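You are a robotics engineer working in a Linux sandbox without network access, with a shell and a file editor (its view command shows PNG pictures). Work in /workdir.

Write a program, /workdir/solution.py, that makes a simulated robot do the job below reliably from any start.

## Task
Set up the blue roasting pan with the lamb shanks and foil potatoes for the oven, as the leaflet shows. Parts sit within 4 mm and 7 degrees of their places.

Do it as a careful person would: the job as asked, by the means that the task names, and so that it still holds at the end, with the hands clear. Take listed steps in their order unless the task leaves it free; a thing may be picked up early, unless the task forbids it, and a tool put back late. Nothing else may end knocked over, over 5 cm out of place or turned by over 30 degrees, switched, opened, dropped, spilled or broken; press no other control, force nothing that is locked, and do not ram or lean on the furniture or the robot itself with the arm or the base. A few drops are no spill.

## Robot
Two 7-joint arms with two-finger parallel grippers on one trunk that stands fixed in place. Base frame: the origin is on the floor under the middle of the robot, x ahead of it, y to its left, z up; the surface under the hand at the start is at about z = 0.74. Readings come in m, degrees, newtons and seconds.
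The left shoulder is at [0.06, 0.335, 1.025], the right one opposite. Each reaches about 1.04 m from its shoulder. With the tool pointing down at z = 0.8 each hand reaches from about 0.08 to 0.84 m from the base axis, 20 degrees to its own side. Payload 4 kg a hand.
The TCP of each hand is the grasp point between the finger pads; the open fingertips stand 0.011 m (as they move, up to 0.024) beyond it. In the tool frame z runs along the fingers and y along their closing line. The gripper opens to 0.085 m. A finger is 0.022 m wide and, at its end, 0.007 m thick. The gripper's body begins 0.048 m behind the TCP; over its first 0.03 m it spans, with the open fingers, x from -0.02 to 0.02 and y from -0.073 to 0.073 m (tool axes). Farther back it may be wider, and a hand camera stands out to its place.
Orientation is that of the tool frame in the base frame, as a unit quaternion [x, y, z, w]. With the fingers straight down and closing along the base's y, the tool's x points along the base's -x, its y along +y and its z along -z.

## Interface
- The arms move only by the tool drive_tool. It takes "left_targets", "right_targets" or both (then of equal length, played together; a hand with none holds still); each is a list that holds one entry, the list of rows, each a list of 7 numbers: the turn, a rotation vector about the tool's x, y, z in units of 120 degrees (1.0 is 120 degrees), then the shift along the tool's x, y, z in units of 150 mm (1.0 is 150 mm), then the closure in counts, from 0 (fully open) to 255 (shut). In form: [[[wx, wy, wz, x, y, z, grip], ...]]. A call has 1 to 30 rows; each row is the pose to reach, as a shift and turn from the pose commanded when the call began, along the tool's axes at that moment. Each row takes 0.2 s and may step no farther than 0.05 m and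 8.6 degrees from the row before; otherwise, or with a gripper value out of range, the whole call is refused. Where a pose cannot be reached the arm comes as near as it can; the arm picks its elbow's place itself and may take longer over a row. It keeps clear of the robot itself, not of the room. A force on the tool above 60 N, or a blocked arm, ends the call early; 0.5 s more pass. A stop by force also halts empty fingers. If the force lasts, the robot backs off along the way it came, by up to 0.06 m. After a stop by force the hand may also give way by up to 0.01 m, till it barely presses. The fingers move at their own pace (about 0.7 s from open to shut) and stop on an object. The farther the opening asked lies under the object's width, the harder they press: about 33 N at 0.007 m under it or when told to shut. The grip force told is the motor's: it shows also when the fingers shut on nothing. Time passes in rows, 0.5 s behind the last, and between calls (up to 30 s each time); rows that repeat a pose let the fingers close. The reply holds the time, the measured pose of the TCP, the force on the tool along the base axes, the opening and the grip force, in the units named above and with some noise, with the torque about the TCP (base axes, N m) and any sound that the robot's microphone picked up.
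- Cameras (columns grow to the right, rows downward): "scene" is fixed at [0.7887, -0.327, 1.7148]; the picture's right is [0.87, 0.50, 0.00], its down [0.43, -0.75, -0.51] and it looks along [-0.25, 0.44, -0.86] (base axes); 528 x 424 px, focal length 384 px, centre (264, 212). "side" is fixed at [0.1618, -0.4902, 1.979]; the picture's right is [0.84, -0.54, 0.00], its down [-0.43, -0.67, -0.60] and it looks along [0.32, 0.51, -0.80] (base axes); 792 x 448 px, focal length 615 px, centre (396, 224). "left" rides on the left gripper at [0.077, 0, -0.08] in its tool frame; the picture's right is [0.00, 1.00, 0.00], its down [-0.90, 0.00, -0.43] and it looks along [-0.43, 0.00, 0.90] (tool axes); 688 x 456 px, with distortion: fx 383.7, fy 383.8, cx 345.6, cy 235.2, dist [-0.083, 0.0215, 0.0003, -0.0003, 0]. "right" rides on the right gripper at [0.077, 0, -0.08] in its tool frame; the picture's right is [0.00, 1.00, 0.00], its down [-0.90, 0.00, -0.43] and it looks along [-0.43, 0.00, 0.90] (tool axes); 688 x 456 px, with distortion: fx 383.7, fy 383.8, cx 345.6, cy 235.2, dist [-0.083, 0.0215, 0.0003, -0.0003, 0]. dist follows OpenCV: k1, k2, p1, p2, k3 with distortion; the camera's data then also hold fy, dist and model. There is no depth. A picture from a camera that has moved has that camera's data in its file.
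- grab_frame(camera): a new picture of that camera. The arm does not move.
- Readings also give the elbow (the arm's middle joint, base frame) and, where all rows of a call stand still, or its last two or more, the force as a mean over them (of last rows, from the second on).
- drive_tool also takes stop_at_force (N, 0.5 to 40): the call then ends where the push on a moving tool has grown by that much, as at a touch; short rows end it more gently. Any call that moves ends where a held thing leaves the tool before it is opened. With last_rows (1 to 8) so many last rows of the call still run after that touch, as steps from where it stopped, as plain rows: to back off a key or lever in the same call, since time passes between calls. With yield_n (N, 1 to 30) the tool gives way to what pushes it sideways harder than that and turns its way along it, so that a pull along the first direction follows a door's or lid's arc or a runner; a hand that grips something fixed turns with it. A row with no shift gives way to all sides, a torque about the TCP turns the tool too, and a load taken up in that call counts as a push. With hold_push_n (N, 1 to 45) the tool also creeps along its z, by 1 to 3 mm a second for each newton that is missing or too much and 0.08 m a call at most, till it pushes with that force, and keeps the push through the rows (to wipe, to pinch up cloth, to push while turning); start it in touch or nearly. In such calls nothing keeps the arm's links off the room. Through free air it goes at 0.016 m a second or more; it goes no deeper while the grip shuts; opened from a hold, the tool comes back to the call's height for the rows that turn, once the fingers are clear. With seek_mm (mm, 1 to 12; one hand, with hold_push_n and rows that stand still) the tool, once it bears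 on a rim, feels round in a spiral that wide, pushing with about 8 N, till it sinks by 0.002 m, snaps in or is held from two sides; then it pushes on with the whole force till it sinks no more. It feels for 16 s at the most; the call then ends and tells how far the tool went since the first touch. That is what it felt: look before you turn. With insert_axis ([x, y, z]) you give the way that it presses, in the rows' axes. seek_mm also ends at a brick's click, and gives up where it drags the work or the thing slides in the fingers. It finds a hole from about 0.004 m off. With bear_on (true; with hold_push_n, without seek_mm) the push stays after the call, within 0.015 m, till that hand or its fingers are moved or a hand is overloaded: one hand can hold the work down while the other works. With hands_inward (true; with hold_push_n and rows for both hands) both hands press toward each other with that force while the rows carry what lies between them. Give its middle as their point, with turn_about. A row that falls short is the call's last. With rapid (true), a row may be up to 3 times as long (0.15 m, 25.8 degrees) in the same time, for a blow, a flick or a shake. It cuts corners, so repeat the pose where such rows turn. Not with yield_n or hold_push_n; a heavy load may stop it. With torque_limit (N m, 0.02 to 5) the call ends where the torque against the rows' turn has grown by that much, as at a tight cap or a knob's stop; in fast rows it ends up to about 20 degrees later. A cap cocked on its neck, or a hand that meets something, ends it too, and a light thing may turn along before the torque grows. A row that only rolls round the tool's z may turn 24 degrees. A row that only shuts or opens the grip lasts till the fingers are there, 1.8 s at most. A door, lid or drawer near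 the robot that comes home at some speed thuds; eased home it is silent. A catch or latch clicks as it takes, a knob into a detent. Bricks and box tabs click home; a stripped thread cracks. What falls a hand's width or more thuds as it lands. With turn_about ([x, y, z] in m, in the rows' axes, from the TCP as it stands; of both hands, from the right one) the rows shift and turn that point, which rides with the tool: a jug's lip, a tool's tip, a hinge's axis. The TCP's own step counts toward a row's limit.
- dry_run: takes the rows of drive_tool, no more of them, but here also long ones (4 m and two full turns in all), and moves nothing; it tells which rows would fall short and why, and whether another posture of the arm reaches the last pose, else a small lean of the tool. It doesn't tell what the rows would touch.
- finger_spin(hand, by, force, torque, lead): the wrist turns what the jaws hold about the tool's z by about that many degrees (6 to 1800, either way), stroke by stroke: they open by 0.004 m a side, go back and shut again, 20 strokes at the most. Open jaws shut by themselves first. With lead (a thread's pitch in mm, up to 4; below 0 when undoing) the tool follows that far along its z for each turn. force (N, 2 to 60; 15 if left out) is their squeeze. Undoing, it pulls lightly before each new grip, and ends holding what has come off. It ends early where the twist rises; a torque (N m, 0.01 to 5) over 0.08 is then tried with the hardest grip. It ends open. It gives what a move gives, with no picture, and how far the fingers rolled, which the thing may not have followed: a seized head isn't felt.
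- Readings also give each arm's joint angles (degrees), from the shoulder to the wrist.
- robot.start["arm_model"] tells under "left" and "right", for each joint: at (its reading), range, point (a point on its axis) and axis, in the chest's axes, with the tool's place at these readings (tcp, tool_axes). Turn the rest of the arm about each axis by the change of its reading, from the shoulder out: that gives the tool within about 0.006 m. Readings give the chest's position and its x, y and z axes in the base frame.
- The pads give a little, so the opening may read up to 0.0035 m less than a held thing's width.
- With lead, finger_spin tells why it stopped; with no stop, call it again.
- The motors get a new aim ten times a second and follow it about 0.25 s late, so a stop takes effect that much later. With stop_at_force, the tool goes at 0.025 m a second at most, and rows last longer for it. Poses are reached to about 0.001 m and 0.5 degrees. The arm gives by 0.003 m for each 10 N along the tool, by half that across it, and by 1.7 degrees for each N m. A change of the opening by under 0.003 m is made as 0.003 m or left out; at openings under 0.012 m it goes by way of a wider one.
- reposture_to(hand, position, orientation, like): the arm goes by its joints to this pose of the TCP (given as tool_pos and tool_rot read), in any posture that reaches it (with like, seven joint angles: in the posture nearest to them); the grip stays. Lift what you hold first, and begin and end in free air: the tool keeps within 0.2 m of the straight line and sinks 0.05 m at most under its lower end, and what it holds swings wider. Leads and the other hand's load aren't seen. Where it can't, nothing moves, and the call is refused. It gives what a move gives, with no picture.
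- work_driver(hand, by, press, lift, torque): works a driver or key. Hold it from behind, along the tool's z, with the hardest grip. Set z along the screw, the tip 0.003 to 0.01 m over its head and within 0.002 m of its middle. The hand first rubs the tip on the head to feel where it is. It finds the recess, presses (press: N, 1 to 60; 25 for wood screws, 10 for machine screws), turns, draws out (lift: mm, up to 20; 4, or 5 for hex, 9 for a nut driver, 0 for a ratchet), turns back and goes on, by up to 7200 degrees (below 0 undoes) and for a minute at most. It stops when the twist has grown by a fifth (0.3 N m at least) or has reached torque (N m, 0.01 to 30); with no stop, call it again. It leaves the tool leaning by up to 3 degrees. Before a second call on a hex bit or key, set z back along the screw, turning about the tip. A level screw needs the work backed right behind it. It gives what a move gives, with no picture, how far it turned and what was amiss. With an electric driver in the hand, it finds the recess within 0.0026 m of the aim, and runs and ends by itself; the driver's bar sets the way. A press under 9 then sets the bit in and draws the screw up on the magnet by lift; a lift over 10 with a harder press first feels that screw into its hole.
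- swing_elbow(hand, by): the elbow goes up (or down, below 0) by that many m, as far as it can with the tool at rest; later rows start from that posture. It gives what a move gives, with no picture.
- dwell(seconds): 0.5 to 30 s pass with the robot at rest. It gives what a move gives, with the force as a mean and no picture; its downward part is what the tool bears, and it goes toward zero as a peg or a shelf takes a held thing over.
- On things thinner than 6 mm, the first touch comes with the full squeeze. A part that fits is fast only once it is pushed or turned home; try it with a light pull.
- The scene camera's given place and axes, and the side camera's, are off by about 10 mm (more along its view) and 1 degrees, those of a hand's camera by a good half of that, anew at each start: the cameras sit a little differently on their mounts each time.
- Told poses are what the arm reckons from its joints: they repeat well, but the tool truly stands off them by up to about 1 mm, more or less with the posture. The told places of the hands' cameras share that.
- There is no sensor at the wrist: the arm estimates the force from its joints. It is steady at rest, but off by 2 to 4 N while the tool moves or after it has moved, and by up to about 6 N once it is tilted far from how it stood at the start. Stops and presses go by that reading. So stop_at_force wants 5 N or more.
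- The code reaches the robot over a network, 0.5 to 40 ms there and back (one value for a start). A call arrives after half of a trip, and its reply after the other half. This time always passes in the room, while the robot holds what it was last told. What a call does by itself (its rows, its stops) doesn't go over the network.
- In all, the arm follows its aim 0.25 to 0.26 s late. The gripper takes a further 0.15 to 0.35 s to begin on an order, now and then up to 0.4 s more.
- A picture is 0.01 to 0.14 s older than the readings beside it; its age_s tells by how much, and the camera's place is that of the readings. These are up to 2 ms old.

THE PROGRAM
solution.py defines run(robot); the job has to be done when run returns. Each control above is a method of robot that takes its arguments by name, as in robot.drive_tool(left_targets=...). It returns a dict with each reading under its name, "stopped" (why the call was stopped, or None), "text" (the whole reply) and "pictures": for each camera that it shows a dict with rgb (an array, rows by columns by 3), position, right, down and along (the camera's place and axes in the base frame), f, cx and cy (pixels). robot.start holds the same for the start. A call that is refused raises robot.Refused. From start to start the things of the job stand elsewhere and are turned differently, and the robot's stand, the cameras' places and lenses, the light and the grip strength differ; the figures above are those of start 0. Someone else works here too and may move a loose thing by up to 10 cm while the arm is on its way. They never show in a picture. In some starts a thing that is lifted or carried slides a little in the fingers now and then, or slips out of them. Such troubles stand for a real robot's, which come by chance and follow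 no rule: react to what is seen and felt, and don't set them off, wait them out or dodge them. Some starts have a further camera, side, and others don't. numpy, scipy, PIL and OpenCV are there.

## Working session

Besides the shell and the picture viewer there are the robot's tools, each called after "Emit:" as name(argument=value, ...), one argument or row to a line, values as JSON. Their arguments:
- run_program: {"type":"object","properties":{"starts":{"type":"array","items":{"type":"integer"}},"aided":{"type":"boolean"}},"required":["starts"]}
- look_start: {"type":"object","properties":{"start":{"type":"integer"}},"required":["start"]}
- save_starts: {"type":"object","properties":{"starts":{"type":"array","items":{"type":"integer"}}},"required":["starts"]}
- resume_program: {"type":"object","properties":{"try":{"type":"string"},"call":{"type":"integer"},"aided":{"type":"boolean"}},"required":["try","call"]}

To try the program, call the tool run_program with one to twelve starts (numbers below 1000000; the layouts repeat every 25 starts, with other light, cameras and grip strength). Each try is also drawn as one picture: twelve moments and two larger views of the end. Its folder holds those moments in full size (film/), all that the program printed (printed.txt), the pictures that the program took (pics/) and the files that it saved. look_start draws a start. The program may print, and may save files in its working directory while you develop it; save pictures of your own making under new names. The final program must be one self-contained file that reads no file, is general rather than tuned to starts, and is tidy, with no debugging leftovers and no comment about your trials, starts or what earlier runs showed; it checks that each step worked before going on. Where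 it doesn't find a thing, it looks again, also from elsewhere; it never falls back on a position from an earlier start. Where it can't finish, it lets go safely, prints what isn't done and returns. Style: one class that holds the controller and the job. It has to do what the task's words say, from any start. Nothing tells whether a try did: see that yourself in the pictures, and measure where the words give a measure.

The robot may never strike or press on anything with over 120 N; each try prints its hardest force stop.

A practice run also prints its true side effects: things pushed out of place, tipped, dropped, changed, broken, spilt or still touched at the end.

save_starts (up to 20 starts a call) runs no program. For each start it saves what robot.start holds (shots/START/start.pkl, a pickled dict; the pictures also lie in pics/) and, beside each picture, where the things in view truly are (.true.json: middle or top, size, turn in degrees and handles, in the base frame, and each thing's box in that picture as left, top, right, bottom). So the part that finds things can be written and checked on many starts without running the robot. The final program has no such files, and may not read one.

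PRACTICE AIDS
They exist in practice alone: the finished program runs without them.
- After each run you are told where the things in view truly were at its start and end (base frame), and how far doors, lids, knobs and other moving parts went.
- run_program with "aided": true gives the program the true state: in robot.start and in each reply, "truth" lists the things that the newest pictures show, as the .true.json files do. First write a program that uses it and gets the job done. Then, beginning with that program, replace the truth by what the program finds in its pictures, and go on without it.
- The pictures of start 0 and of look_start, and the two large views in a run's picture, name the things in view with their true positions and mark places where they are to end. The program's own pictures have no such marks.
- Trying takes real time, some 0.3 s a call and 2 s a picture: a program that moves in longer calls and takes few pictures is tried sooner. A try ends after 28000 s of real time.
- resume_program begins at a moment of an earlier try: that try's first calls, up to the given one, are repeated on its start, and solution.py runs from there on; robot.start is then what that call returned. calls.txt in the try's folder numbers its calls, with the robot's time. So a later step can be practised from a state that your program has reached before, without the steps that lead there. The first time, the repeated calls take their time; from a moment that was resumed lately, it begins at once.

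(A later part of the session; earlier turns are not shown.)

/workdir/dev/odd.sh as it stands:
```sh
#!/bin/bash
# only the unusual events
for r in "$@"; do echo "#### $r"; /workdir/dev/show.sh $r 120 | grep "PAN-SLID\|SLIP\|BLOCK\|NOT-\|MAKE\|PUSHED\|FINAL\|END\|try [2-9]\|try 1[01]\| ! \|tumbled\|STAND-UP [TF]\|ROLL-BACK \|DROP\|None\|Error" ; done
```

Emit:
run_program(
  starts=[700,702,704,706,708,710,712,714,716,719,721,723],
)

```text
start 700: the program ran to its end; ended at 423 s after 286 calls; force stops 0; side effects: none; picture: runs/041_start700/film.png
truly, at the start (base frame, m): pan divider middle [0.451, 0.362, 0.762], turned -118.0 degrees; bone rest middle [0.474, 0.587, 0.761], turned -55.0 degrees; potato rack middle [0.886, 0.008, 0.768], turned 72.0 degrees; lamb shank middle [0.714, 0.693, 0.779], turned 15.0 degrees; lamb shank middle [0.696, 0.566, 0.779], turned -2.0 degrees; foil-wrapped potato middle [0.457, 0.188, 0.764], turned -149.0 degrees; foil-wrapped potato middle [0.405, -0.036, 0.764], turned 85.0 degrees; foil-wrapped potato middle [0.699, 0.02, 0.764], turned -40.0 degrees; foil-wrapped potato middle [0.569, 0.072, 0.764], turned 139.0 degrees; blue roasting pan middle [0.68, 0.315, 0.766], turned -90.0 degrees; flame ring middle [0.58, -0.22, 0.746], turned -90.0 degrees
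truly, at the end (base frame, m): pan divider middle [0.68, 0.316, 0.767], turned -90.0 degrees; bone rest middle [0.726, 0.392, 0.766], turned 90.0 degrees; potato rack middle [0.682, 0.238, 0.773], turned 90.0 degrees; lamb shank middle [0.68, 0.425, 0.774], turned 0.0 degrees; lamb shank middle [0.681, 0.358, 0.774], turned 0.0 degrees; foil-wrapped potato middle [0.728, 0.204, 0.773], turned -180.0 degrees; foil-wrapped potato middle [0.632, 0.272, 0.773], turned 179.0 degrees; foil-wrapped potato middle [0.728, 0.27, 0.773], turned 1.0 degrees; foil-wrapped potato middle [0.633, 0.204, 0.773], turned 180.0 degrees; gas jet middle [0.515, -0.37, 0.749], turned -90.0 degrees; blue roasting pan middle [0.68, 0.315, 0.766], turned -90.0 degrees; inner crown middle [0.513, -0.497, 0.748], turned -90.0 degrees; gas knob middle [0.513, -0.31, 0.752], turned -90.0 degrees; flame cap middle [0.508, -0.583, 0.747], turned -90.0 degrees
The pan is set up as the leaflet shows.

start 702: the program ran to its end; ended at 401 s after 256 calls; force stops 0; side effects: none; picture: runs/041_start702/film.png
truly, at the start (base frame, m): pan divider middle [0.422, 0.433, 0.762], turned 107.0 degrees; bone rest middle [0.427, 0.745, 0.761], turned -178.0 degrees; potato rack middle [0.812, 0.096, 0.768], turned 159.0 degrees; lamb shank middle [0.694, 0.743, 0.779], turned 4.0 degrees; lamb shank middle [0.421, 0.575, 0.769], turned 141.0 degrees; foil-wrapped potato middle [0.463, 0.163, 0.764], turned 166.0 degrees; foil-wrapped potato middle [0.471, -0.009, 0.764], turned 106.0 degrees; foil-wrapped potato middle [0.464, 0.312, 0.764], turned -108.0 degrees; foil-wrapped potato middle [0.655, 0.15, 0.764], turned -3.0 degrees; red meat board middle [0.693, 0.697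, 0.745], turned -90.0 degrees; blue roasting pan middle [0.68, 0.415, 0.766], turned -90.0 degrees; flame ring middle [0.58, -0.12, 0.746], turned -90.0 degrees; gas knob middle [0.513, -0.21, 0.752], turned -90.0 degrees; gas jet middle [0.515, -0.27, 0.749], turned -90.0 degrees
truly, at the end (base frame, m): pan divider middle [0.68, 0.415, 0.767], turned 90.0 degrees; bone rest middle [0.726, 0.492, 0.766], turned -90.0 degrees; potato rack middle [0.68, 0.338, 0.773], turned 90.0 degrees; lamb shank middle [0.679, 0.523, 0.774], turned 1.0 degrees; lamb shank middle [0.68, 0.457, 0.774], turned 0.0 degrees; foil-wrapped potato middle [0.632, 0.303, 0.773], turned -179.0 degrees; foil-wrapped potato middle [0.633, 0.37, 0.773], turned 177.0 degrees; foil-wrapped potato middle [0.727, 0.304, 0.773], turned 180.0 degrees; foil-wrapped potato middle [0.728, 0.371, 0.773], turned 2.0 degrees; inner crown middle [0.513, -0.397, 0.748], turned -90.0 degrees; flame cap middle [0.508, -0.483, 0.747], turned -90.0 degrees; blue roasting pan middle [0.68, 0.415, 0.766], turned -90.0 degrees; gas knob middle [0.513, -0.21, 0.752], turned -90.0 degrees
The pan is set up as the leaflet shows.

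start 704: the program ran to its end; ended at 593 s after 383 calls; force stops 0; side effects: none; picture: runs/041_start704/film.png
truly, at the start (base frame, m): pan divider middle [0.511, 0.348, 0.762], turned 179.0 degrees; bone rest middle [0.542, 0.655, 0.761], turned -97.0 degrees; potato rack middle [0.884, 0.051, 0.768], turned -127.0 degrees; lamb shank middle [0.694, 0.693, 0.779], turned 4.0 degrees; lamb shank middle [0.734, 0.611, 0.779], turned 2.0 degrees; foil-wrapped potato middle [0.412, 0.434, 0.764], turned 140.0 degrees; foil-wrapped potato middle [0.591, -0.031, 0.764], turned -102.0 degrees; foil-wrapped potato middle [0.521, 0.127, 0.764], turned -12.0 degrees; foil-wrapped potato middle [0.424, 0.259, 0.764], turned 151.0 degrees; red meat board middle [0.693, 0.647, 0.745], turned -90.0 degrees; flame ring middle [0.58, -0.17, 0.746], turned -90.0 degrees
truly, at the end (base frame, m): pan divider middle [0.68, 0.365, 0.767], turned 90.0 degrees; bone rest middle [0.727, 0.441, 0.766], turned -90.0 degrees; potato rack middle [0.68, 0.288, 0.773], turned -90.0 degrees; lamb shank middle [0.679, 0.475, 0.774], turned 1.0 degrees; lamb shank middle [0.68, 0.408, 0.774], turned 0.0 degrees; foil-wrapped potato middle [0.727, 0.321, 0.773], turned 177.0 degrees; foil-wrapped potato middle [0.63, 0.321, 0.773], turned -2.0 degrees; foil-wrapped potato middle [0.631, 0.256, 0.773], turned -1.0 degrees; foil-wrapped potato middle [0.727, 0.254, 0.773], turned 180.0 degrees; blue roasting pan middle [0.68, 0.365, 0.766], turned -90.0 degrees; gas jet middle [0.515, -0.32, 0.749], turned -90.0 degrees; gas knob middle [0.513, -0.26, 0.752], turned -90.0 degrees
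The pan is set up as the leaflet shows.

start 706: the program ran to its end; ended at 476 s after 297 calls; force stops 0; side effects: none; picture: runs/041_start706/film.png
truly, at the start (base frame, m): pan divider middle [0.482, 0.346, 0.762], turned -4.0 degrees; bone rest middle [0.397, 0.436, 0.761], turned -126.0 degrees; potato rack middle [0.818, 0.036, 0.768], turned -6.0 degrees; lamb shank middle [0.593, 0.708, 0.779], turned -174.0 degrees; lamb shank middle [0.356, 0.575, 0.769], turned -152.0 degrees; foil-wrapped potato middle [0.391, 0.253, 0.764], turned 100.0 degrees; foil-wrapped potato middle [0.444, 0.09, 0.764], turned 159.0 degrees; foil-wrapped potato middle [0.557, 0.143, 0.764], turned -1.0 degrees; foil-wrapped potato middle [0.592, 0.045, 0.764], turned 34.0 degrees; red meat board middle [0.655, 0.651, 0.745], turned -90.0 degrees; blue roasting pan middle [0.68, 0.365, 0.766], turned -90.0 degrees; flame ring middle [0.58, -0.17, 0.746], turned -90.0 degrees
truly, at the end (base frame, m): pan divider middle [0.681, 0.365, 0.767], turned -90.0 degrees; bone rest middle [0.726, 0.442, 0.766], turned -90.0 degrees; potato rack middle [0.68, 0.289, 0.773], turned 90.0 degrees; lamb shank middle [0.68, 0.408, 0.774], turned 0.0 degrees; lamb shank middle [0.681, 0.474, 0.774], turned 0.0 degrees; foil-wrapped potato middle [0.726, 0.321, 0.773], turned 177.0 degrees; foil-wrapped potato middle [0.728, 0.253, 0.773], turned 179.0 degrees; foil-wrapped potato middle [0.632, 0.255, 0.773], turned 0.0 degrees; foil-wrapped potato middle [0.631, 0.321, 0.773], turned -2.0 degrees; inner crown middle [0.513, -0.447, 0.748], turned -90.0 degrees; blue roasting pan middle [0.68, 0.365, 0.766], turned -90.0 degrees; gas jet middle [0.515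, -0.32, 0.749], turned -90.0 degrees; gas knob middle [0.513, -0.26, 0.752], turned -90.0 degrees; ring cover middle [0.616, -0.565, 0.746], turned -90.0 degrees
The pan is set up as the leaflet shows.

start 708: the program ran to its end; ended at 400 s after 251 calls; force stops 0; side effects: none; picture: runs/041_start708/film.png
truly, at the start (base frame, m): pan divider middle [0.433, 0.552, 0.762], turned -111.0 degrees; bone rest middle [0.457, 0.728, 0.761], turned 119.0 degrees; potato rack middle [0.864, 0.132, 0.768], turned -102.0 degrees; lamb shank middle [0.664, 0.767, 0.779], turned 22.0 degrees; lamb shank middle [0.694, 0.651, 0.779], turned -3.0 degrees; foil-wrapped potato middle [0.44, 0.233, 0.764], turned -142.0 degrees; foil-wrapped potato middle [0.567, 0.04, 0.764], turned 148.0 degrees; foil-wrapped potato middle [0.664, 0.131, 0.764], turned 101.0 degrees; foil-wrapped potato middle [0.475, 0.389, 0.764], turned -54.0 degrees; blue roasting pan middle [0.68, 0.415, 0.766], turned -90.0 degrees; red meat board middle [0.693, 0.697, 0.745], turned -90.0 degrees; flame ring middle [0.58, -0.12, 0.746], turned -90.0 degrees; leaflet middle [0.928, 0.494, 0.873], turned -89.0 degrees; gas knob middle [0.513, -0.21, 0.752], turned -90.0 degrees
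truly, at the end (base frame, m): pan divider middle [0.68, 0.415, 0.767], turned -90.0 degrees; bone rest middle [0.726, 0.491, 0.766], turned 89.0 degrees; potato rack middle [0.681, 0.338, 0.773], turned -90.0 degrees; lamb shank middle [0.678, 0.524, 0.774], turned 0.0 degrees; lamb shank middle [0.682, 0.458, 0.774], turned 0.0 degrees; foil-wrapped potato middle [0.632, 0.303, 0.773], turned -179.0 degrees; foil-wrapped potato middle [0.632, 0.37, 0.773], turned 180.0 degrees; foil-wrapped potato middle [0.728, 0.371, 0.773], turned -179.0 degrees; foil-wrapped potato middle [0.729, 0.303, 0.773], turned 178.0 degrees; inner crown middle [0.513, -0.397, 0.748], turned -90.0 degrees; flame cap middle [0.508, -0.483, 0.747], turned -90.0 degrees; blue roasting pan middle [0.68, 0.415, 0.766], turned -90.0 degrees; gas jet middle [0.515, -0.27, 0.749], turned -90.0 degrees; gas knob middle [0.513, -0.21, 0.752], turned -90.0 degrees
The pan is set up as the leaflet shows.

start 710: the program ran to its end; ended at 429 s after 282 calls; force stops 0; side effects: none; picture: runs/041_start710/film.png
truly, at the start (base frame, m): pan divider middle [0.421, 0.352, 0.762], turned -87.0 degrees; bone rest middle [0.488, 0.443, 0.761], turned -42.0 degrees; potato rack middle [0.782, 0.06, 0.768], turned 147.0 degrees; lamb shank middle [0.694, 0.693, 0.779], turned 4.0 degrees; lamb shank middle [0.694, 0.601, 0.779], turned -3.0 degrees; foil-wrapped potato middle [0.408, 0.219, 0.764], turned 13.0 degrees; foil-wrapped potato middle [0.585, -0.012, 0.764], turned 155.0 degrees; foil-wrapped potato middle [0.612, 0.098, 0.764], turned -45.0 degrees; foil-wrapped potato middle [0.439, 0.015, 0.764], turned -74.0 degrees; red meat board middle [0.693,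 0.647, 0.745], turned -90.0 degrees; blue roasting pan middle [0.68, 0.365, 0.766], turned -90.0 degrees; flame ring middle [0.58, -0.17, 0.746], turned -90.0 degrees; gas knob middle [0.513, -0.26, 0.752], turned -90.0 degrees
truly, at the end (base frame, m): pan divider middle [0.68, 0.365, 0.767], turned -90.0 degrees; bone rest middle [0.726, 0.442, 0.766], turned 90.0 degrees; potato rack middle [0.681, 0.288, 0.773], turned 90.0 degrees; lamb shank middle [0.679, 0.475, 0.774], turned 0.0 degrees; lamb shank middle [0.68, 0.408, 0.774], turned 1.0 degrees; foil-wrapped potato middle [0.73, 0.255, 0.773], turned 0.0 degrees; foil-wrapped potato middle [0.632, 0.322, 0.773], turned 178.0 degrees; foil-wrapped potato middle [0.634, 0.256, 0.773], turned 1.0 degrees; foil-wrapped potato middle [0.728, 0.321, 0.773], turned -3.0 degrees; blue roasting pan middle [0.68, 0.365, 0.766], turned -90.0 degrees; gas jet middle [0.515, -0.32, 0.749], turned -90.0 degrees; gas knob middle [0.513, -0.26, 0.752], turned -90.0 degrees
The pan is set up as the leaflet shows.

start 712: the program ran to its end; ended at 564 s after 368 calls; force stops 0; side effects: none; picture: runs/041_start712/film.png
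truly, at the start (base frame, m): pan divider middle [0.416, 0.412, 0.762], turned -86.0 degrees; bone rest middle [0.355, 0.621, 0.761], turned -99.0 degrees; potato rack middle [0.846, 0.107, 0.768], turned 15.0 degrees; lamb shank middle [0.673, 0.783, 0.779], turned 177.0 degrees; lamb shank middle [0.678, 0.668, 0.779], turned -5.0 degrees; foil-wrapped potato middle [0.597, 0.113, 0.764], turned -179.0 degrees; foil-wrapped potato middle [0.406, 0.145, 0.764], turned 143.0 degrees; foil-wrapped potato middle [0.49, 0.334, 0.764], turned -77.0 degrees; foil-wrapped potato middle [0.626, 0.032, 0.764], turned 178.0 degrees; flame cap middle [0.508, -0.483, 0.747], turned -90.0 degrees; inner crown middle [0.513, -0.397, 0.748], turned -90.0 degrees; pot support middle [0.569, -0.629, 0.787], turned -90.0 degrees; pot support middle [0.615, -0.629, 0.787], turned -90.0 degrees; ring cover middle [0.616, -0.515, 0.746], turned -90.0 degrees; pot support middle [0.661, -0.629, 0.787], turned -90.0 degrees; gas ring body middle [0.702, -0.325, 0.778], turned -90.0 degrees
truly, at the end (base frame, m): pan divider middle [0.68, 0.416, 0.767], turned -90.0 degrees; bone rest middle [0.726, 0.49, 0.766], turned -90.0 degrees; potato rack middle [0.679, 0.338, 0.773], turned 90.0 degrees; lamb shank middle [0.682, 0.458, 0.774], turned 0.0 degrees; lamb shank middle [0.681, 0.524, 0.774], turned 0.0 degrees; foil-wrapped potato middle [0.727, 0.372, 0.773], turned -176.0 degrees; foil-wrapped potato middle [0.632, 0.303, 0.773], turned 179.0 degrees; foil-wrapped potato middle [0.727, 0.304, 0.773], turned -180.0 degrees; foil-wrapped potato middle [0.632, 0.372, 0.773], turned -177.0 degrees; blue roasting pan middle [0.68, 0.415, 0.766], turned -90.0 degrees; gas jet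 middle [0.515, -0.27, 0.749], turned -90.0 degrees; gas knob middle [0.513, -0.21, 0.752], turned -90.0 degrees
The pan is set up as the leaflet shows.

start 714: the program ran to its end; ended at 465 s after 292 calls; force stops 0; side effects: none; picture: runs/041_start714/film.png
truly, at the start (base frame, m): pan divider middle [0.563, 0.417, 0.762], turned 172.0 degrees; bone rest middle [0.464, 0.536, 0.761], turned -163.0 degrees; potato rack middle [0.886, 0.101, 0.768], turned 124.0 degrees; lamb shank middle [0.763, 0.708, 0.779], turned 15.0 degrees; lamb shank middle [0.544, 0.716, 0.769], turned -116.0 degrees; foil-wrapped potato middle [0.686, 0.022, 0.764], turned -62.0 degrees; foil-wrapped potato middle [0.652, 0.123, 0.764], turned 11.0 degrees; foil-wrapped potato middle [0.507, -0.004, 0.764], turned 167.0 degrees; foil-wrapped potato middle [0.45, 0.425, 0.764], turned 131.0 degrees; flame cap middle [0.558, -0.483, 0.747], turned -90.0 degrees; inner crown middle [0.563, -0.397, 0.748], turned -90.0 degrees; pot support middle [0.619, -0.629, 0.787], turned -90.0 degrees; ring cover middle [0.666, -0.515, 0.746], turned -90.0 degrees; pot support middle [0.665, -0.629, 0.787], turned -90.0 degrees; gas jet middle [0.565, -0.27, 0.749], turned -90.0 degrees; pot support middle [0.711, -0.629, 0.787], turned -90.0 degrees
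truly, at the end (base frame, m): pan divider middle [0.73, 0.415, 0.767], turned 90.0 degrees; bone rest middle [0.776, 0.49, 0.766], turned -90.0 degrees; potato rack middle [0.732, 0.337, 0.773], turned 90.0 degrees; lamb shank middle [0.731, 0.522, 0.774], turned 0.0 degrees; lamb shank middle [0.73, 0.458, 0.774], turned -1.0 degrees; foil-wrapped potato middle [0.681, 0.372, 0.773], turned -1.0 degrees; foil-wrapped potato middle [0.778, 0.371, 0.773], turned 0.0 degrees; foil-wrapped potato middle [0.779, 0.304, 0.773], turned -180.0 degrees; foil-wrapped potato middle [0.683, 0.304, 0.773], turned 1.0 degrees; inner crown middle [0.563, -0.397, 0.748], turned -90.0 degrees; blue roasting pan middle [0.73, 0.415, 0.766], turned -90.0 degrees; gas jet middle [0.565, -0.27, 0.749], turned -90.0 degrees; gas knob middle [0.563, -0.21, 0.752], turned -90.0 degrees
The pan is set up as the leaflet shows.

start 716: the program ran to its end; ended at 514 s after 334 calls; force stops 0; side effects: none; picture: runs/041_start716/film.png
truly, at the start (base frame, m): pan divider middle [0.438, 0.314, 0.762], turned -177.0 degrees; bone rest middle [0.497, 0.614, 0.761], turned 78.0 degrees; potato rack middle [0.895, 0.05, 0.768], turned 94.0 degrees; lamb shank middle [0.753, 0.755, 0.77], turned 0.0 degrees; lamb shank middle [0.415, 0.477, 0.769], turned -6.0 degrees; foil-wrapped potato middle [0.49, 0.152, 0.764], turned -35.0 degrees; foil-wrapped potato middle [0.452, -0.049, 0.764], turned 103.0 degrees; foil-wrapped potato middle [0.61, 0.141, 0.764], turned -158.0 degrees; foil-wrapped potato middle [0.554, -0.012, 0.764], turned 21.0 degrees; blue roasting pan middle [0.68, 0.365, 0.766], turned -90.0 degrees; flame ring middle [0.58, -0.17, 0.746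], turned -90.0 degrees; gas knob middle [0.513, -0.26, 0.752], turned -90.0 degrees; red meat board middle [0.693, 0.645, 0.745], turned -90.0 degrees; gas jet middle [0.515, -0.32, 0.749], turned -90.0 degrees
truly, at the end (base frame, m): pan divider middle [0.68, 0.365, 0.767], turned -90.0 degrees; bone rest middle [0.726, 0.442, 0.766], turned 90.0 degrees; potato rack middle [0.682, 0.289, 0.773], turned 90.0 degrees; lamb shank middle [0.678, 0.408, 0.774], turned -1.0 degrees; lamb shank middle [0.68, 0.476, 0.774], turned 1.0 degrees; foil-wrapped potato middle [0.73, 0.256, 0.773], turned 0.0 degrees; foil-wrapped potato middle [0.632, 0.322, 0.773], turned 177.0 degrees; foil-wrapped potato middle [0.632, 0.255, 0.773], turned 1.0 degrees; foil-wrapped potato middle [0.729, 0.321, 0.773], turned -2.0 degrees; inner crown middle [0.513, -0.447, 0.748], turned -90.0 degrees; blue roasting pan middle [0.68, 0.365, 0.766], turned -90.0 degrees; gas jet middle [0.515, -0.32, 0.749], turned -90.0 degrees; flame cap middle [0.508, -0.533, 0.747], turned -90.0 degrees; gas knob middle [0.513, -0.26, 0.752], turned -90.0 degrees; ring cover middle [0.616, -0.565, 0.746], turned -90.0 degrees; pot support middle [0.569, -0.679, 0.787], turned -90.0 degrees
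The pan is set up as the leaflet shows.

start 719: the program ran to its end; ended at 428 s after 272 calls; force stops 0; side effects: none; picture: runs/041_start719/film.png
truly, at the start (base frame, m): pan divider middle [0.41, 0.596, 0.762], turned 8.0 degrees; bone rest middle [0.528, 0.45, 0.761], turned 109.0 degrees; potato rack middle [0.848, 0.116, 0.768], turned 18.0 degrees; lamb shank middle [0.706, 0.758, 0.779], turned 6.0 degrees; lamb shank middle [0.709, 0.666, 0.779], turned -1.0 degrees; foil-wrapped potato middle [0.683, 0.162, 0.764], turned -19.0 degrees; foil-wrapped potato middle [0.483, 0.038, 0.764], turned 2.0 degrees; foil-wrapped potato middle [0.523, 0.163, 0.764], turned 160.0 degrees; foil-wrapped potato middle [0.463, 0.282, 0.764], turned 76.0 degrees
truly, at the end (base frame, m): pan divider middle [0.728, 0.415, 0.767], turned -90.0 degrees; bone rest middle [0.776, 0.491, 0.766], turned -90.0 degrees; potato rack middle [0.731, 0.338, 0.773], turned 90.0 degrees; lamb shank middle [0.731, 0.459, 0.774], turned 2.0 degrees; lamb shank middle [0.73, 0.524, 0.774], turned 0.0 degrees; foil-wrapped potato middle [0.779, 0.372, 0.773], turned 0.0 degrees; foil-wrapped potato middle [0.683, 0.371, 0.773], turned 0.0 degrees; foil-wrapped potato middle [0.778, 0.305, 0.773], turned -179.0 degrees; foil-wrapped potato middle [0.682, 0.304, 0.773], turned -2.0 degrees; blue roasting pan middle [0.73, 0.415, 0.766], turned -90.0 degrees; gas jet middle [0.565, -0.27, 0.749], turned -90.0 degrees; gas knob middle [0.563, -0.21, 0.752], turned -90.0 degrees
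The pan is set up as the leaflet shows.

start 721: the program ran to its end; ended at 422 s after 276 calls; force stops 0; side effects: none; picture: runs/041_start721/film.png
truly, at the start (base frame, m): pan divider middle [0.453, 0.314, 0.762], turned 54.0 degrees; bone rest middle [0.466, 0.483, 0.761], turned 104.0 degrees; potato rack middle [0.896, 0.043, 0.768], turned 148.0 degrees; lamb shank middle [0.363, 0.662, 0.769], turned -28.0 degrees; lamb shank middle [0.694, 0.601, 0.779], turned -3.0 degrees; foil-wrapped potato middle [0.482, 0.154, 0.764], turned -34.0 degrees; foil-wrapped potato middle [0.487, 0.056, 0.764], turned -175.0 degrees; foil-wrapped potato middle [0.677, 0.129, 0.764], turned 159.0 degrees; foil-wrapped potato middle [0.715, 0.01, 0.764], turned -71.0 degrees; blue roasting pan middle [0.68, 0.365, 0.766], turned -90.0 degrees; flame ring middle [0.58, -0.17, 0.746], turned -90.0 degrees; gas knob middle [0.513, -0.26, 0.752], turned -90.0 degrees; red meat board middle [0.693, 0.647, 0.745], turned -90.0 degrees; gas jet middle [0.515, -0.32, 0.749], turned -90.0 degrees
truly, at the end (base frame, m): pan divider middle [0.679, 0.365, 0.767], turned 90.0 degrees; bone rest middle [0.726, 0.442, 0.766], turned 90.0 degrees; potato rack middle [0.68, 0.288, 0.773], turned 90.0 degrees; lamb shank middle [0.679, 0.474, 0.774], turned 0.0 degrees; lamb shank middle [0.68, 0.407, 0.774], turned -1.0 degrees; foil-wrapped potato middle [0.729, 0.255, 0.773], turned 2.0 degrees; foil-wrapped potato middle [0.631, 0.253, 0.773], turned 180.0 degrees; foil-wrapped potato middle [0.728, 0.322, 0.773], turned 178.0 degrees; foil-wrapped potato middle [0.631, 0.321, 0.773], turned -3.0 degrees; blue roasting pan middle [0.68, 0.365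, 0.766], turned -90.0 degrees; flame cap middle [0.508, -0.533, 0.747], turned -90.0 degrees; gas knob middle [0.513, -0.26, 0.752], turned -90.0 degrees
The pan is set up as the leaflet shows.

start 723: the program ran to its end; ended at 659 s after 437 calls; force stops 0; side effects: none; picture: runs/041_start723/film.png
truly, at the start (base frame, m): pan divider middle [0.587, 0.306, 0.762], turned 5.0 degrees; bone rest middle [0.522, 0.391, 0.761], turned 100.0 degrees; potato rack middle [0.87, -0.007, 0.768], turned 90.0 degrees; lamb shank middle [0.509, 0.537, 0.769], turned -177.0 degrees; lamb shank middle [0.683, 0.672, 0.779], turned -5.0 degrees; foil-wrapped potato middle [0.505, 0.226, 0.764], turned 121.0 degrees; foil-wrapped potato middle [0.504, -0.102, 0.764], turned -87.0 degrees; foil-wrapped potato middle [0.685, 0.023, 0.764], turned 163.0 degrees; foil-wrapped potato middle [0.528, 0.021, 0.764], turned 160.0 degrees; flame ring middle [0.63, -0.22, 0.746], turned -90.0 degrees; gas knob middle [0.563, -0.31, 0.752], turned -90.0 degrees; gas jet middle [0.565, -0.37, 0.749], turned -90.0 degrees; spill dish middle [0.786, -0.213, 0.749], turned -90.0 degrees; blue roasting pan middle [0.73, 0.315, 0.766], turned -90.0 degrees
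truly, at the end (base frame, m): pan divider middle [0.731, 0.315, 0.767], turned 90.0 degrees; bone rest middle [0.776, 0.39, 0.766], turned -90.0 degrees; potato rack middle [0.731, 0.239, 0.773], turned 90.0 degrees; lamb shank middle [0.73, 0.358, 0.774], turned 0.0 degrees; lamb shank middle [0.729, 0.424, 0.774], turned 0.0 degrees; foil-wrapped potato middle [0.778, 0.203, 0.773], turned 178.0 degrees; foil-wrapped potato middle [0.682, 0.272, 0.773], turned -3.0 degrees; foil-wrapped potato middle [0.682, 0.203, 0.773], turned 179.0 degrees; foil-wrapped potato middle [0.778, 0.272, 0.773], turned -180.0 degrees; gas jet middle [0.565, -0.37, 0.749], turned -90.0 degrees; inner crown middle [0.563, -0.497, 0.748], turned -90.0 degrees; blue roasting pan middle [0.73, 0.315, 0.766], turned -90.0 degrees; gas knob middle [0.563, -0.31, 0.752], turned -90.0 degrees; flame cap middle [0.558, -0.583, 0.747], turned -90.0 degrees
The pan is set up as the leaflet shows.
```

View /workdir/runs/041_start723/film.png

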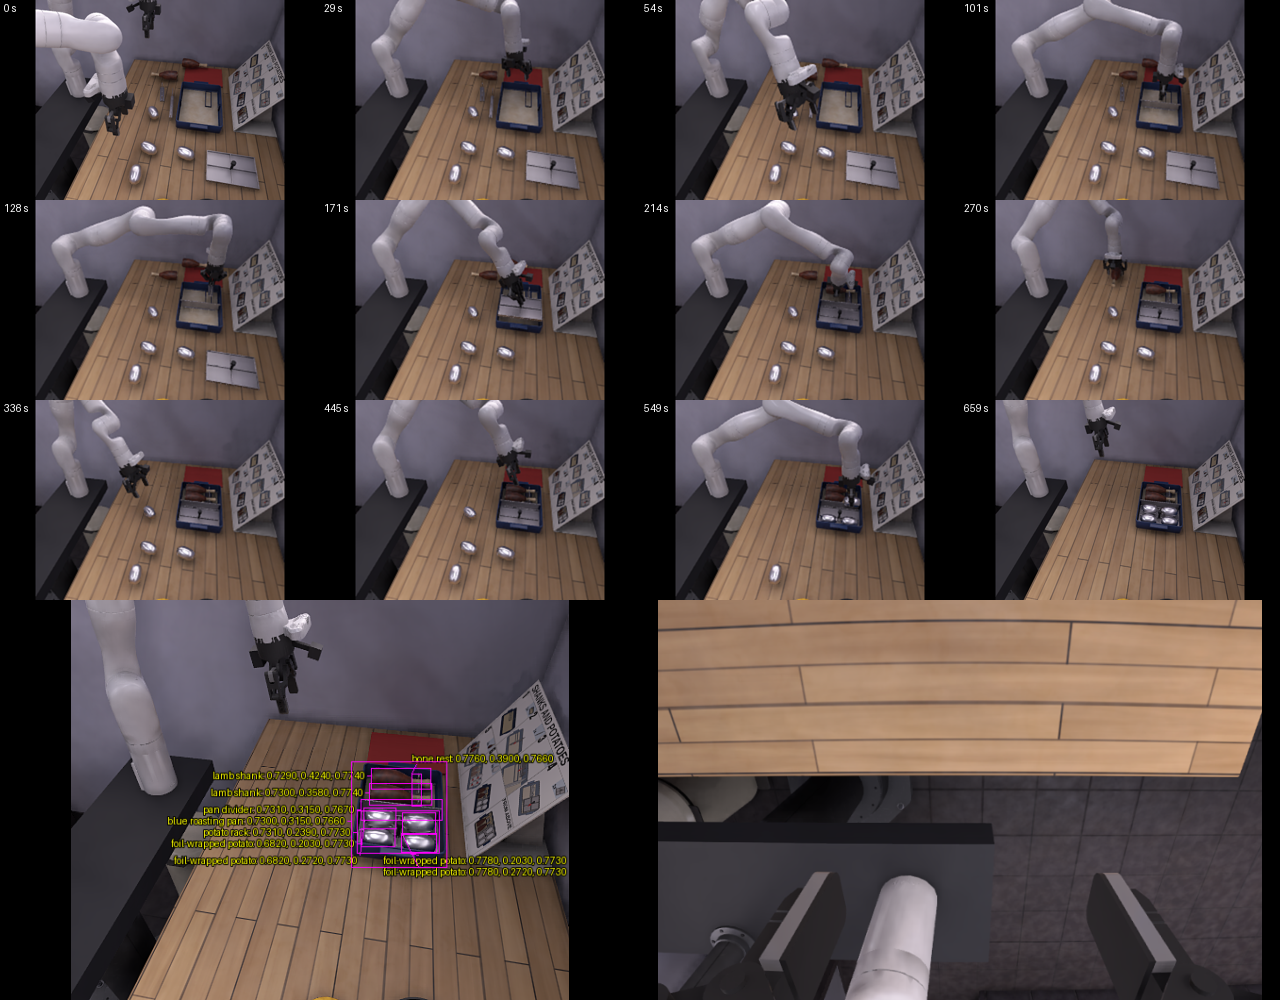

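View /workdir/runs/041_start704/film.png

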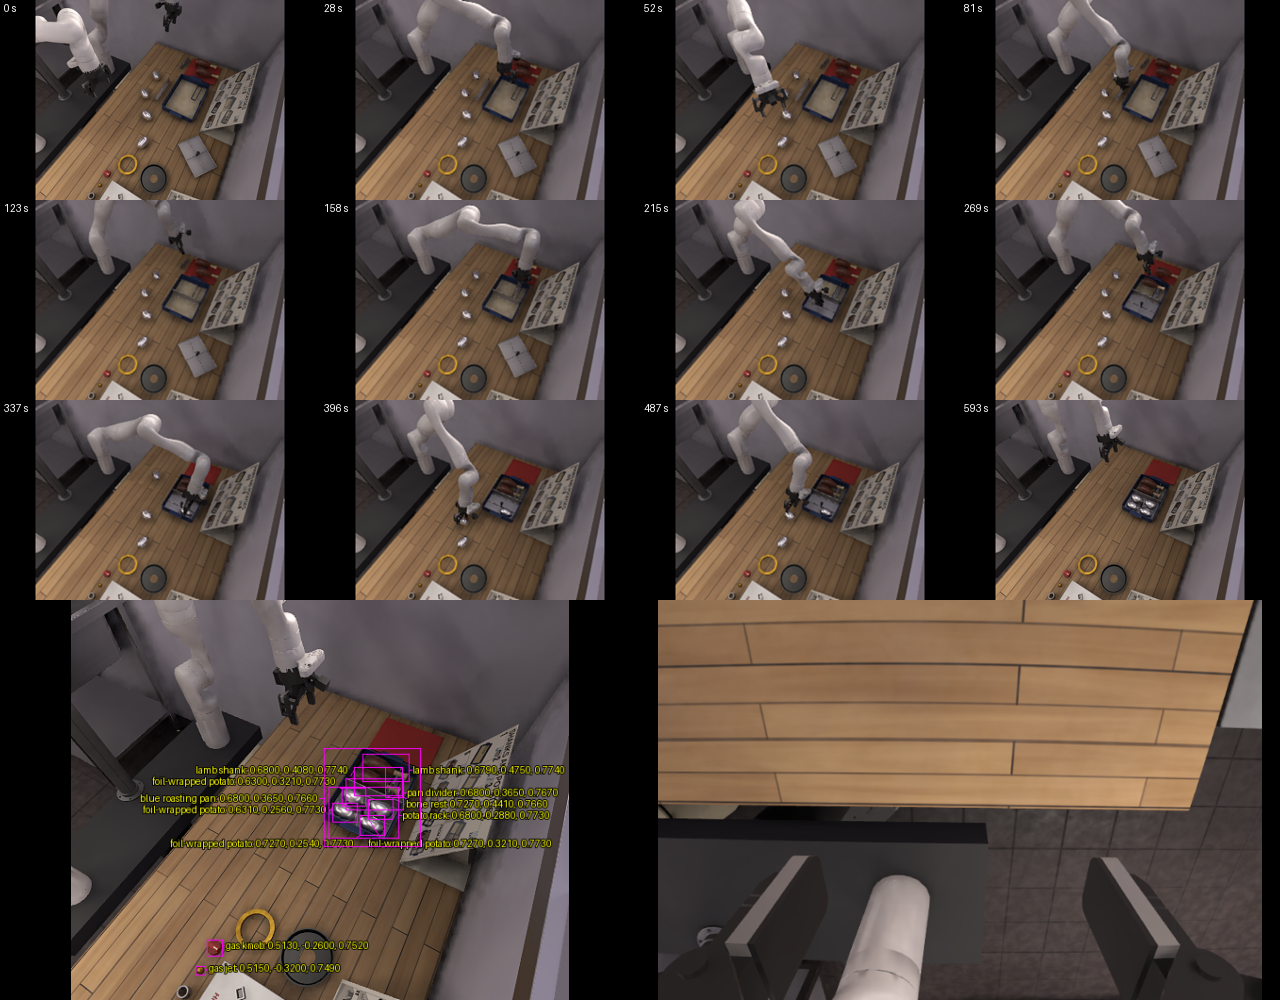

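```bash
cd /workdir; ls runs/041_start723; head -c 1500 runs/041_start723/calls.txt; echo; for d in runs/041_*; do [ -d $d ] && { echo $d; cat $d/printed.txt; }; done; cat dev/o2.sh
```

```text
calls.txt
film
film.png
pics
printed.txt
solution.py
1 6.8 s reposture_to
2 15.5 s reposture_to
3 16.6 s drive_tool
4 17.7 s dwell
5 17.7 s grab_frame
6 19.5 s drive_tool
7 20.6 s dwell
8 20.6 s grab_frame
9 23.8 s drive_tool
10 24.8 s dwell
11 24.9 s grab_frame
12 29.4 s drive_tool
13 30.6 s drive_tool
14 31.6 s dwell
15 31.6 s grab_frame
16 35.0 s drive_tool
17 36.0 s dwell
18 36.1 s grab_frame
19 38.3 s drive_tool
20 39.4 s dwell
21 39.4 s grab_frame
22 41.8 s drive_tool
23 42.8 s dwell
24 42.8 s grab_frame
25 44.6 s drive_tool
26 45.6 s dwell
27 45.7 s grab_frame
28 47.8 s drive_tool
29 48.8 s dwell
30 48.9 s grab_frame
31 51.4 s drive_tool
32 52.4 s dwell
33 52.5 s grab_frame
34 54.2 s drive_tool
35 55.3 s dwell
36 55.3 s grab_frame
37 57.3 s drive_tool
38 58.3 s dwell
39 58.4 s grab_frame
40 74.0 s drive_tool
41 75.0 s dwell
42 75.0 s grab_frame
43 80.4 s drive_tool
44 81.5 s dwell
45 81.5 s grab_frame
46 82.4 s drive_tool
47 84.5 s drive_tool
48 85.8 s drive_tool
49 87.5 s drive_tool
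50 90.7 s drive_tool
51 94.2 s drive_tool
52 95.9 s drive_tool
53 97.8 s drive_tool
54 99.0 s drive_tool
55 100.7 s drive_tool
56 102.2 s drive_tool
57 103.3 s dwell
58 103.3 s grab_frame
59 104.5 s drive_tool
60 105.6 s dwell
61 105.6 s grab_frame
62 108.3 s drive_tool
63 109.3 s dwell
64 109.4 s grab_frame
65 114.0 s drive_tool
66 115.1 s dwell
67 115.1 s grab_frame
68 115.9 s drive_tool
69 118.1 s drive_tool
70 119.4 s drive_tool
71 121.1 s drive_tool
72 125.7 s drive_tool
73 127.8 s drive_tool
74 131.1 s drive_tool
75 133.3 s drive_tool

runs/041_start700
The pan is set up as the leaflet shows.
runs/041_start702
The pan is set up as the leaflet shows.
runs/041_start704
The pan is set up as the leaflet shows.
runs/041_start706
The pan is set up as the leaflet shows.
runs/041_start708
The pan is set up as the leaflet shows.
runs/041_start710
The pan is set up as the leaflet shows.
runs/041_start712
The pan is set up as the leaflet shows.
runs/041_start714
The pan is set up as the leaflet shows.
runs/041_start716
The pan is set up as the leaflet shows.
runs/041_start719
The pan is set up as the leaflet shows.
runs/041_start721
The pan is set up as the leaflet shows.
runs/041_start723
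The pan is set up as the leaflet shows.
#!/bin/bash
cd /workdir; dev/odd.sh $(cd runs; ls -d $1_*) | grep -v "held thing left\|== seat\|first touch" | sed 's/SLIPPED.*/SLIP/; s/ drive_tool.*//' | cut -c1-125 | awk '/^####/{printf "\n%s",$2; next} /^FINAL|^END/{printf "\n   %s",$0; next} {printf " |%s",$0}'; echo
```

```bash
cd /workdir; for d in runs/041_start*; do echo "$d: $(awk '{$1="";$2="";$3="";print}' $d/calls.txt | sort | uniq -c | tr '\n' ';' | tr -s ' ')"; done; ls runs/041_start723/pics | head -8; ls runs/041_start723/pics | wc -l; ls runs/041_start723/film | head -30; cat runs/041_start723/pics/$(ls runs/041_start723/pics | grep json | sed -n 10p) | head -c 700
```

```text
runs/041_start700:  160 drive_tool; 62 dwell; 62 grab_frame; 2 reposture_to;
runs/041_start702:  148 drive_tool; 53 dwell; 53 grab_frame; 2 reposture_to;
runs/041_start704:  241 drive_tool; 70 dwell; 70 grab_frame; 2 reposture_to;
runs/041_start706:  173 drive_tool; 61 dwell; 61 grab_frame; 2 reposture_to;
runs/041_start708:  143 drive_tool; 53 dwell; 53 grab_frame; 2 reposture_to;
runs/041_start710:  166 drive_tool; 57 dwell; 57 grab_frame; 2 reposture_to;
runs/041_start712:  212 drive_tool; 77 dwell; 77 grab_frame; 2 reposture_to;
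runs/041_start714:  174 drive_tool; 58 dwell; 58 grab_frame; 2 reposture_to;
runs/041_start716:  196 drive_tool; 68 dwell; 68 grab_frame; 2 reposture_to;
runs/041_start719:  160 drive_tool; 55 dwell; 55 grab_frame; 2 reposture_to;
runs/041_start721:  164 drive_tool; 55 dwell; 55 grab_frame; 2 reposture_to;
runs/041_start723:  265 drive_tool; 85 dwell; 85 grab_frame; 2 reposture_to;
000_left.json
000_left.png
000_right.json
000_right.png
000_scene.json
000_scene.png
000_side.json
000_side.png
178
00_0s.png
01_29s.png
02_54s.png
03_101s.png
04_128s.png
05_171s.png
06_214s.png
07_270s.png
08_336s.png
09_445s.png
10_549s.png
11_659s.png
{"position": [0.732, 0.3143, 1.0444], "right": [-0.03, -0.9996, -0.0002], "down": [-0.9995, 0.03, 0.011], "along": [-0.011, 0.0006, -0.9999], "f": 383.7, "cx": 345.6, "cy": 235.2, "fy": 383.8, "dist": [-0.083, 0.0215, 0.0003, -0.0003, 0], "model": "radial", "age_s": 0.044}
```

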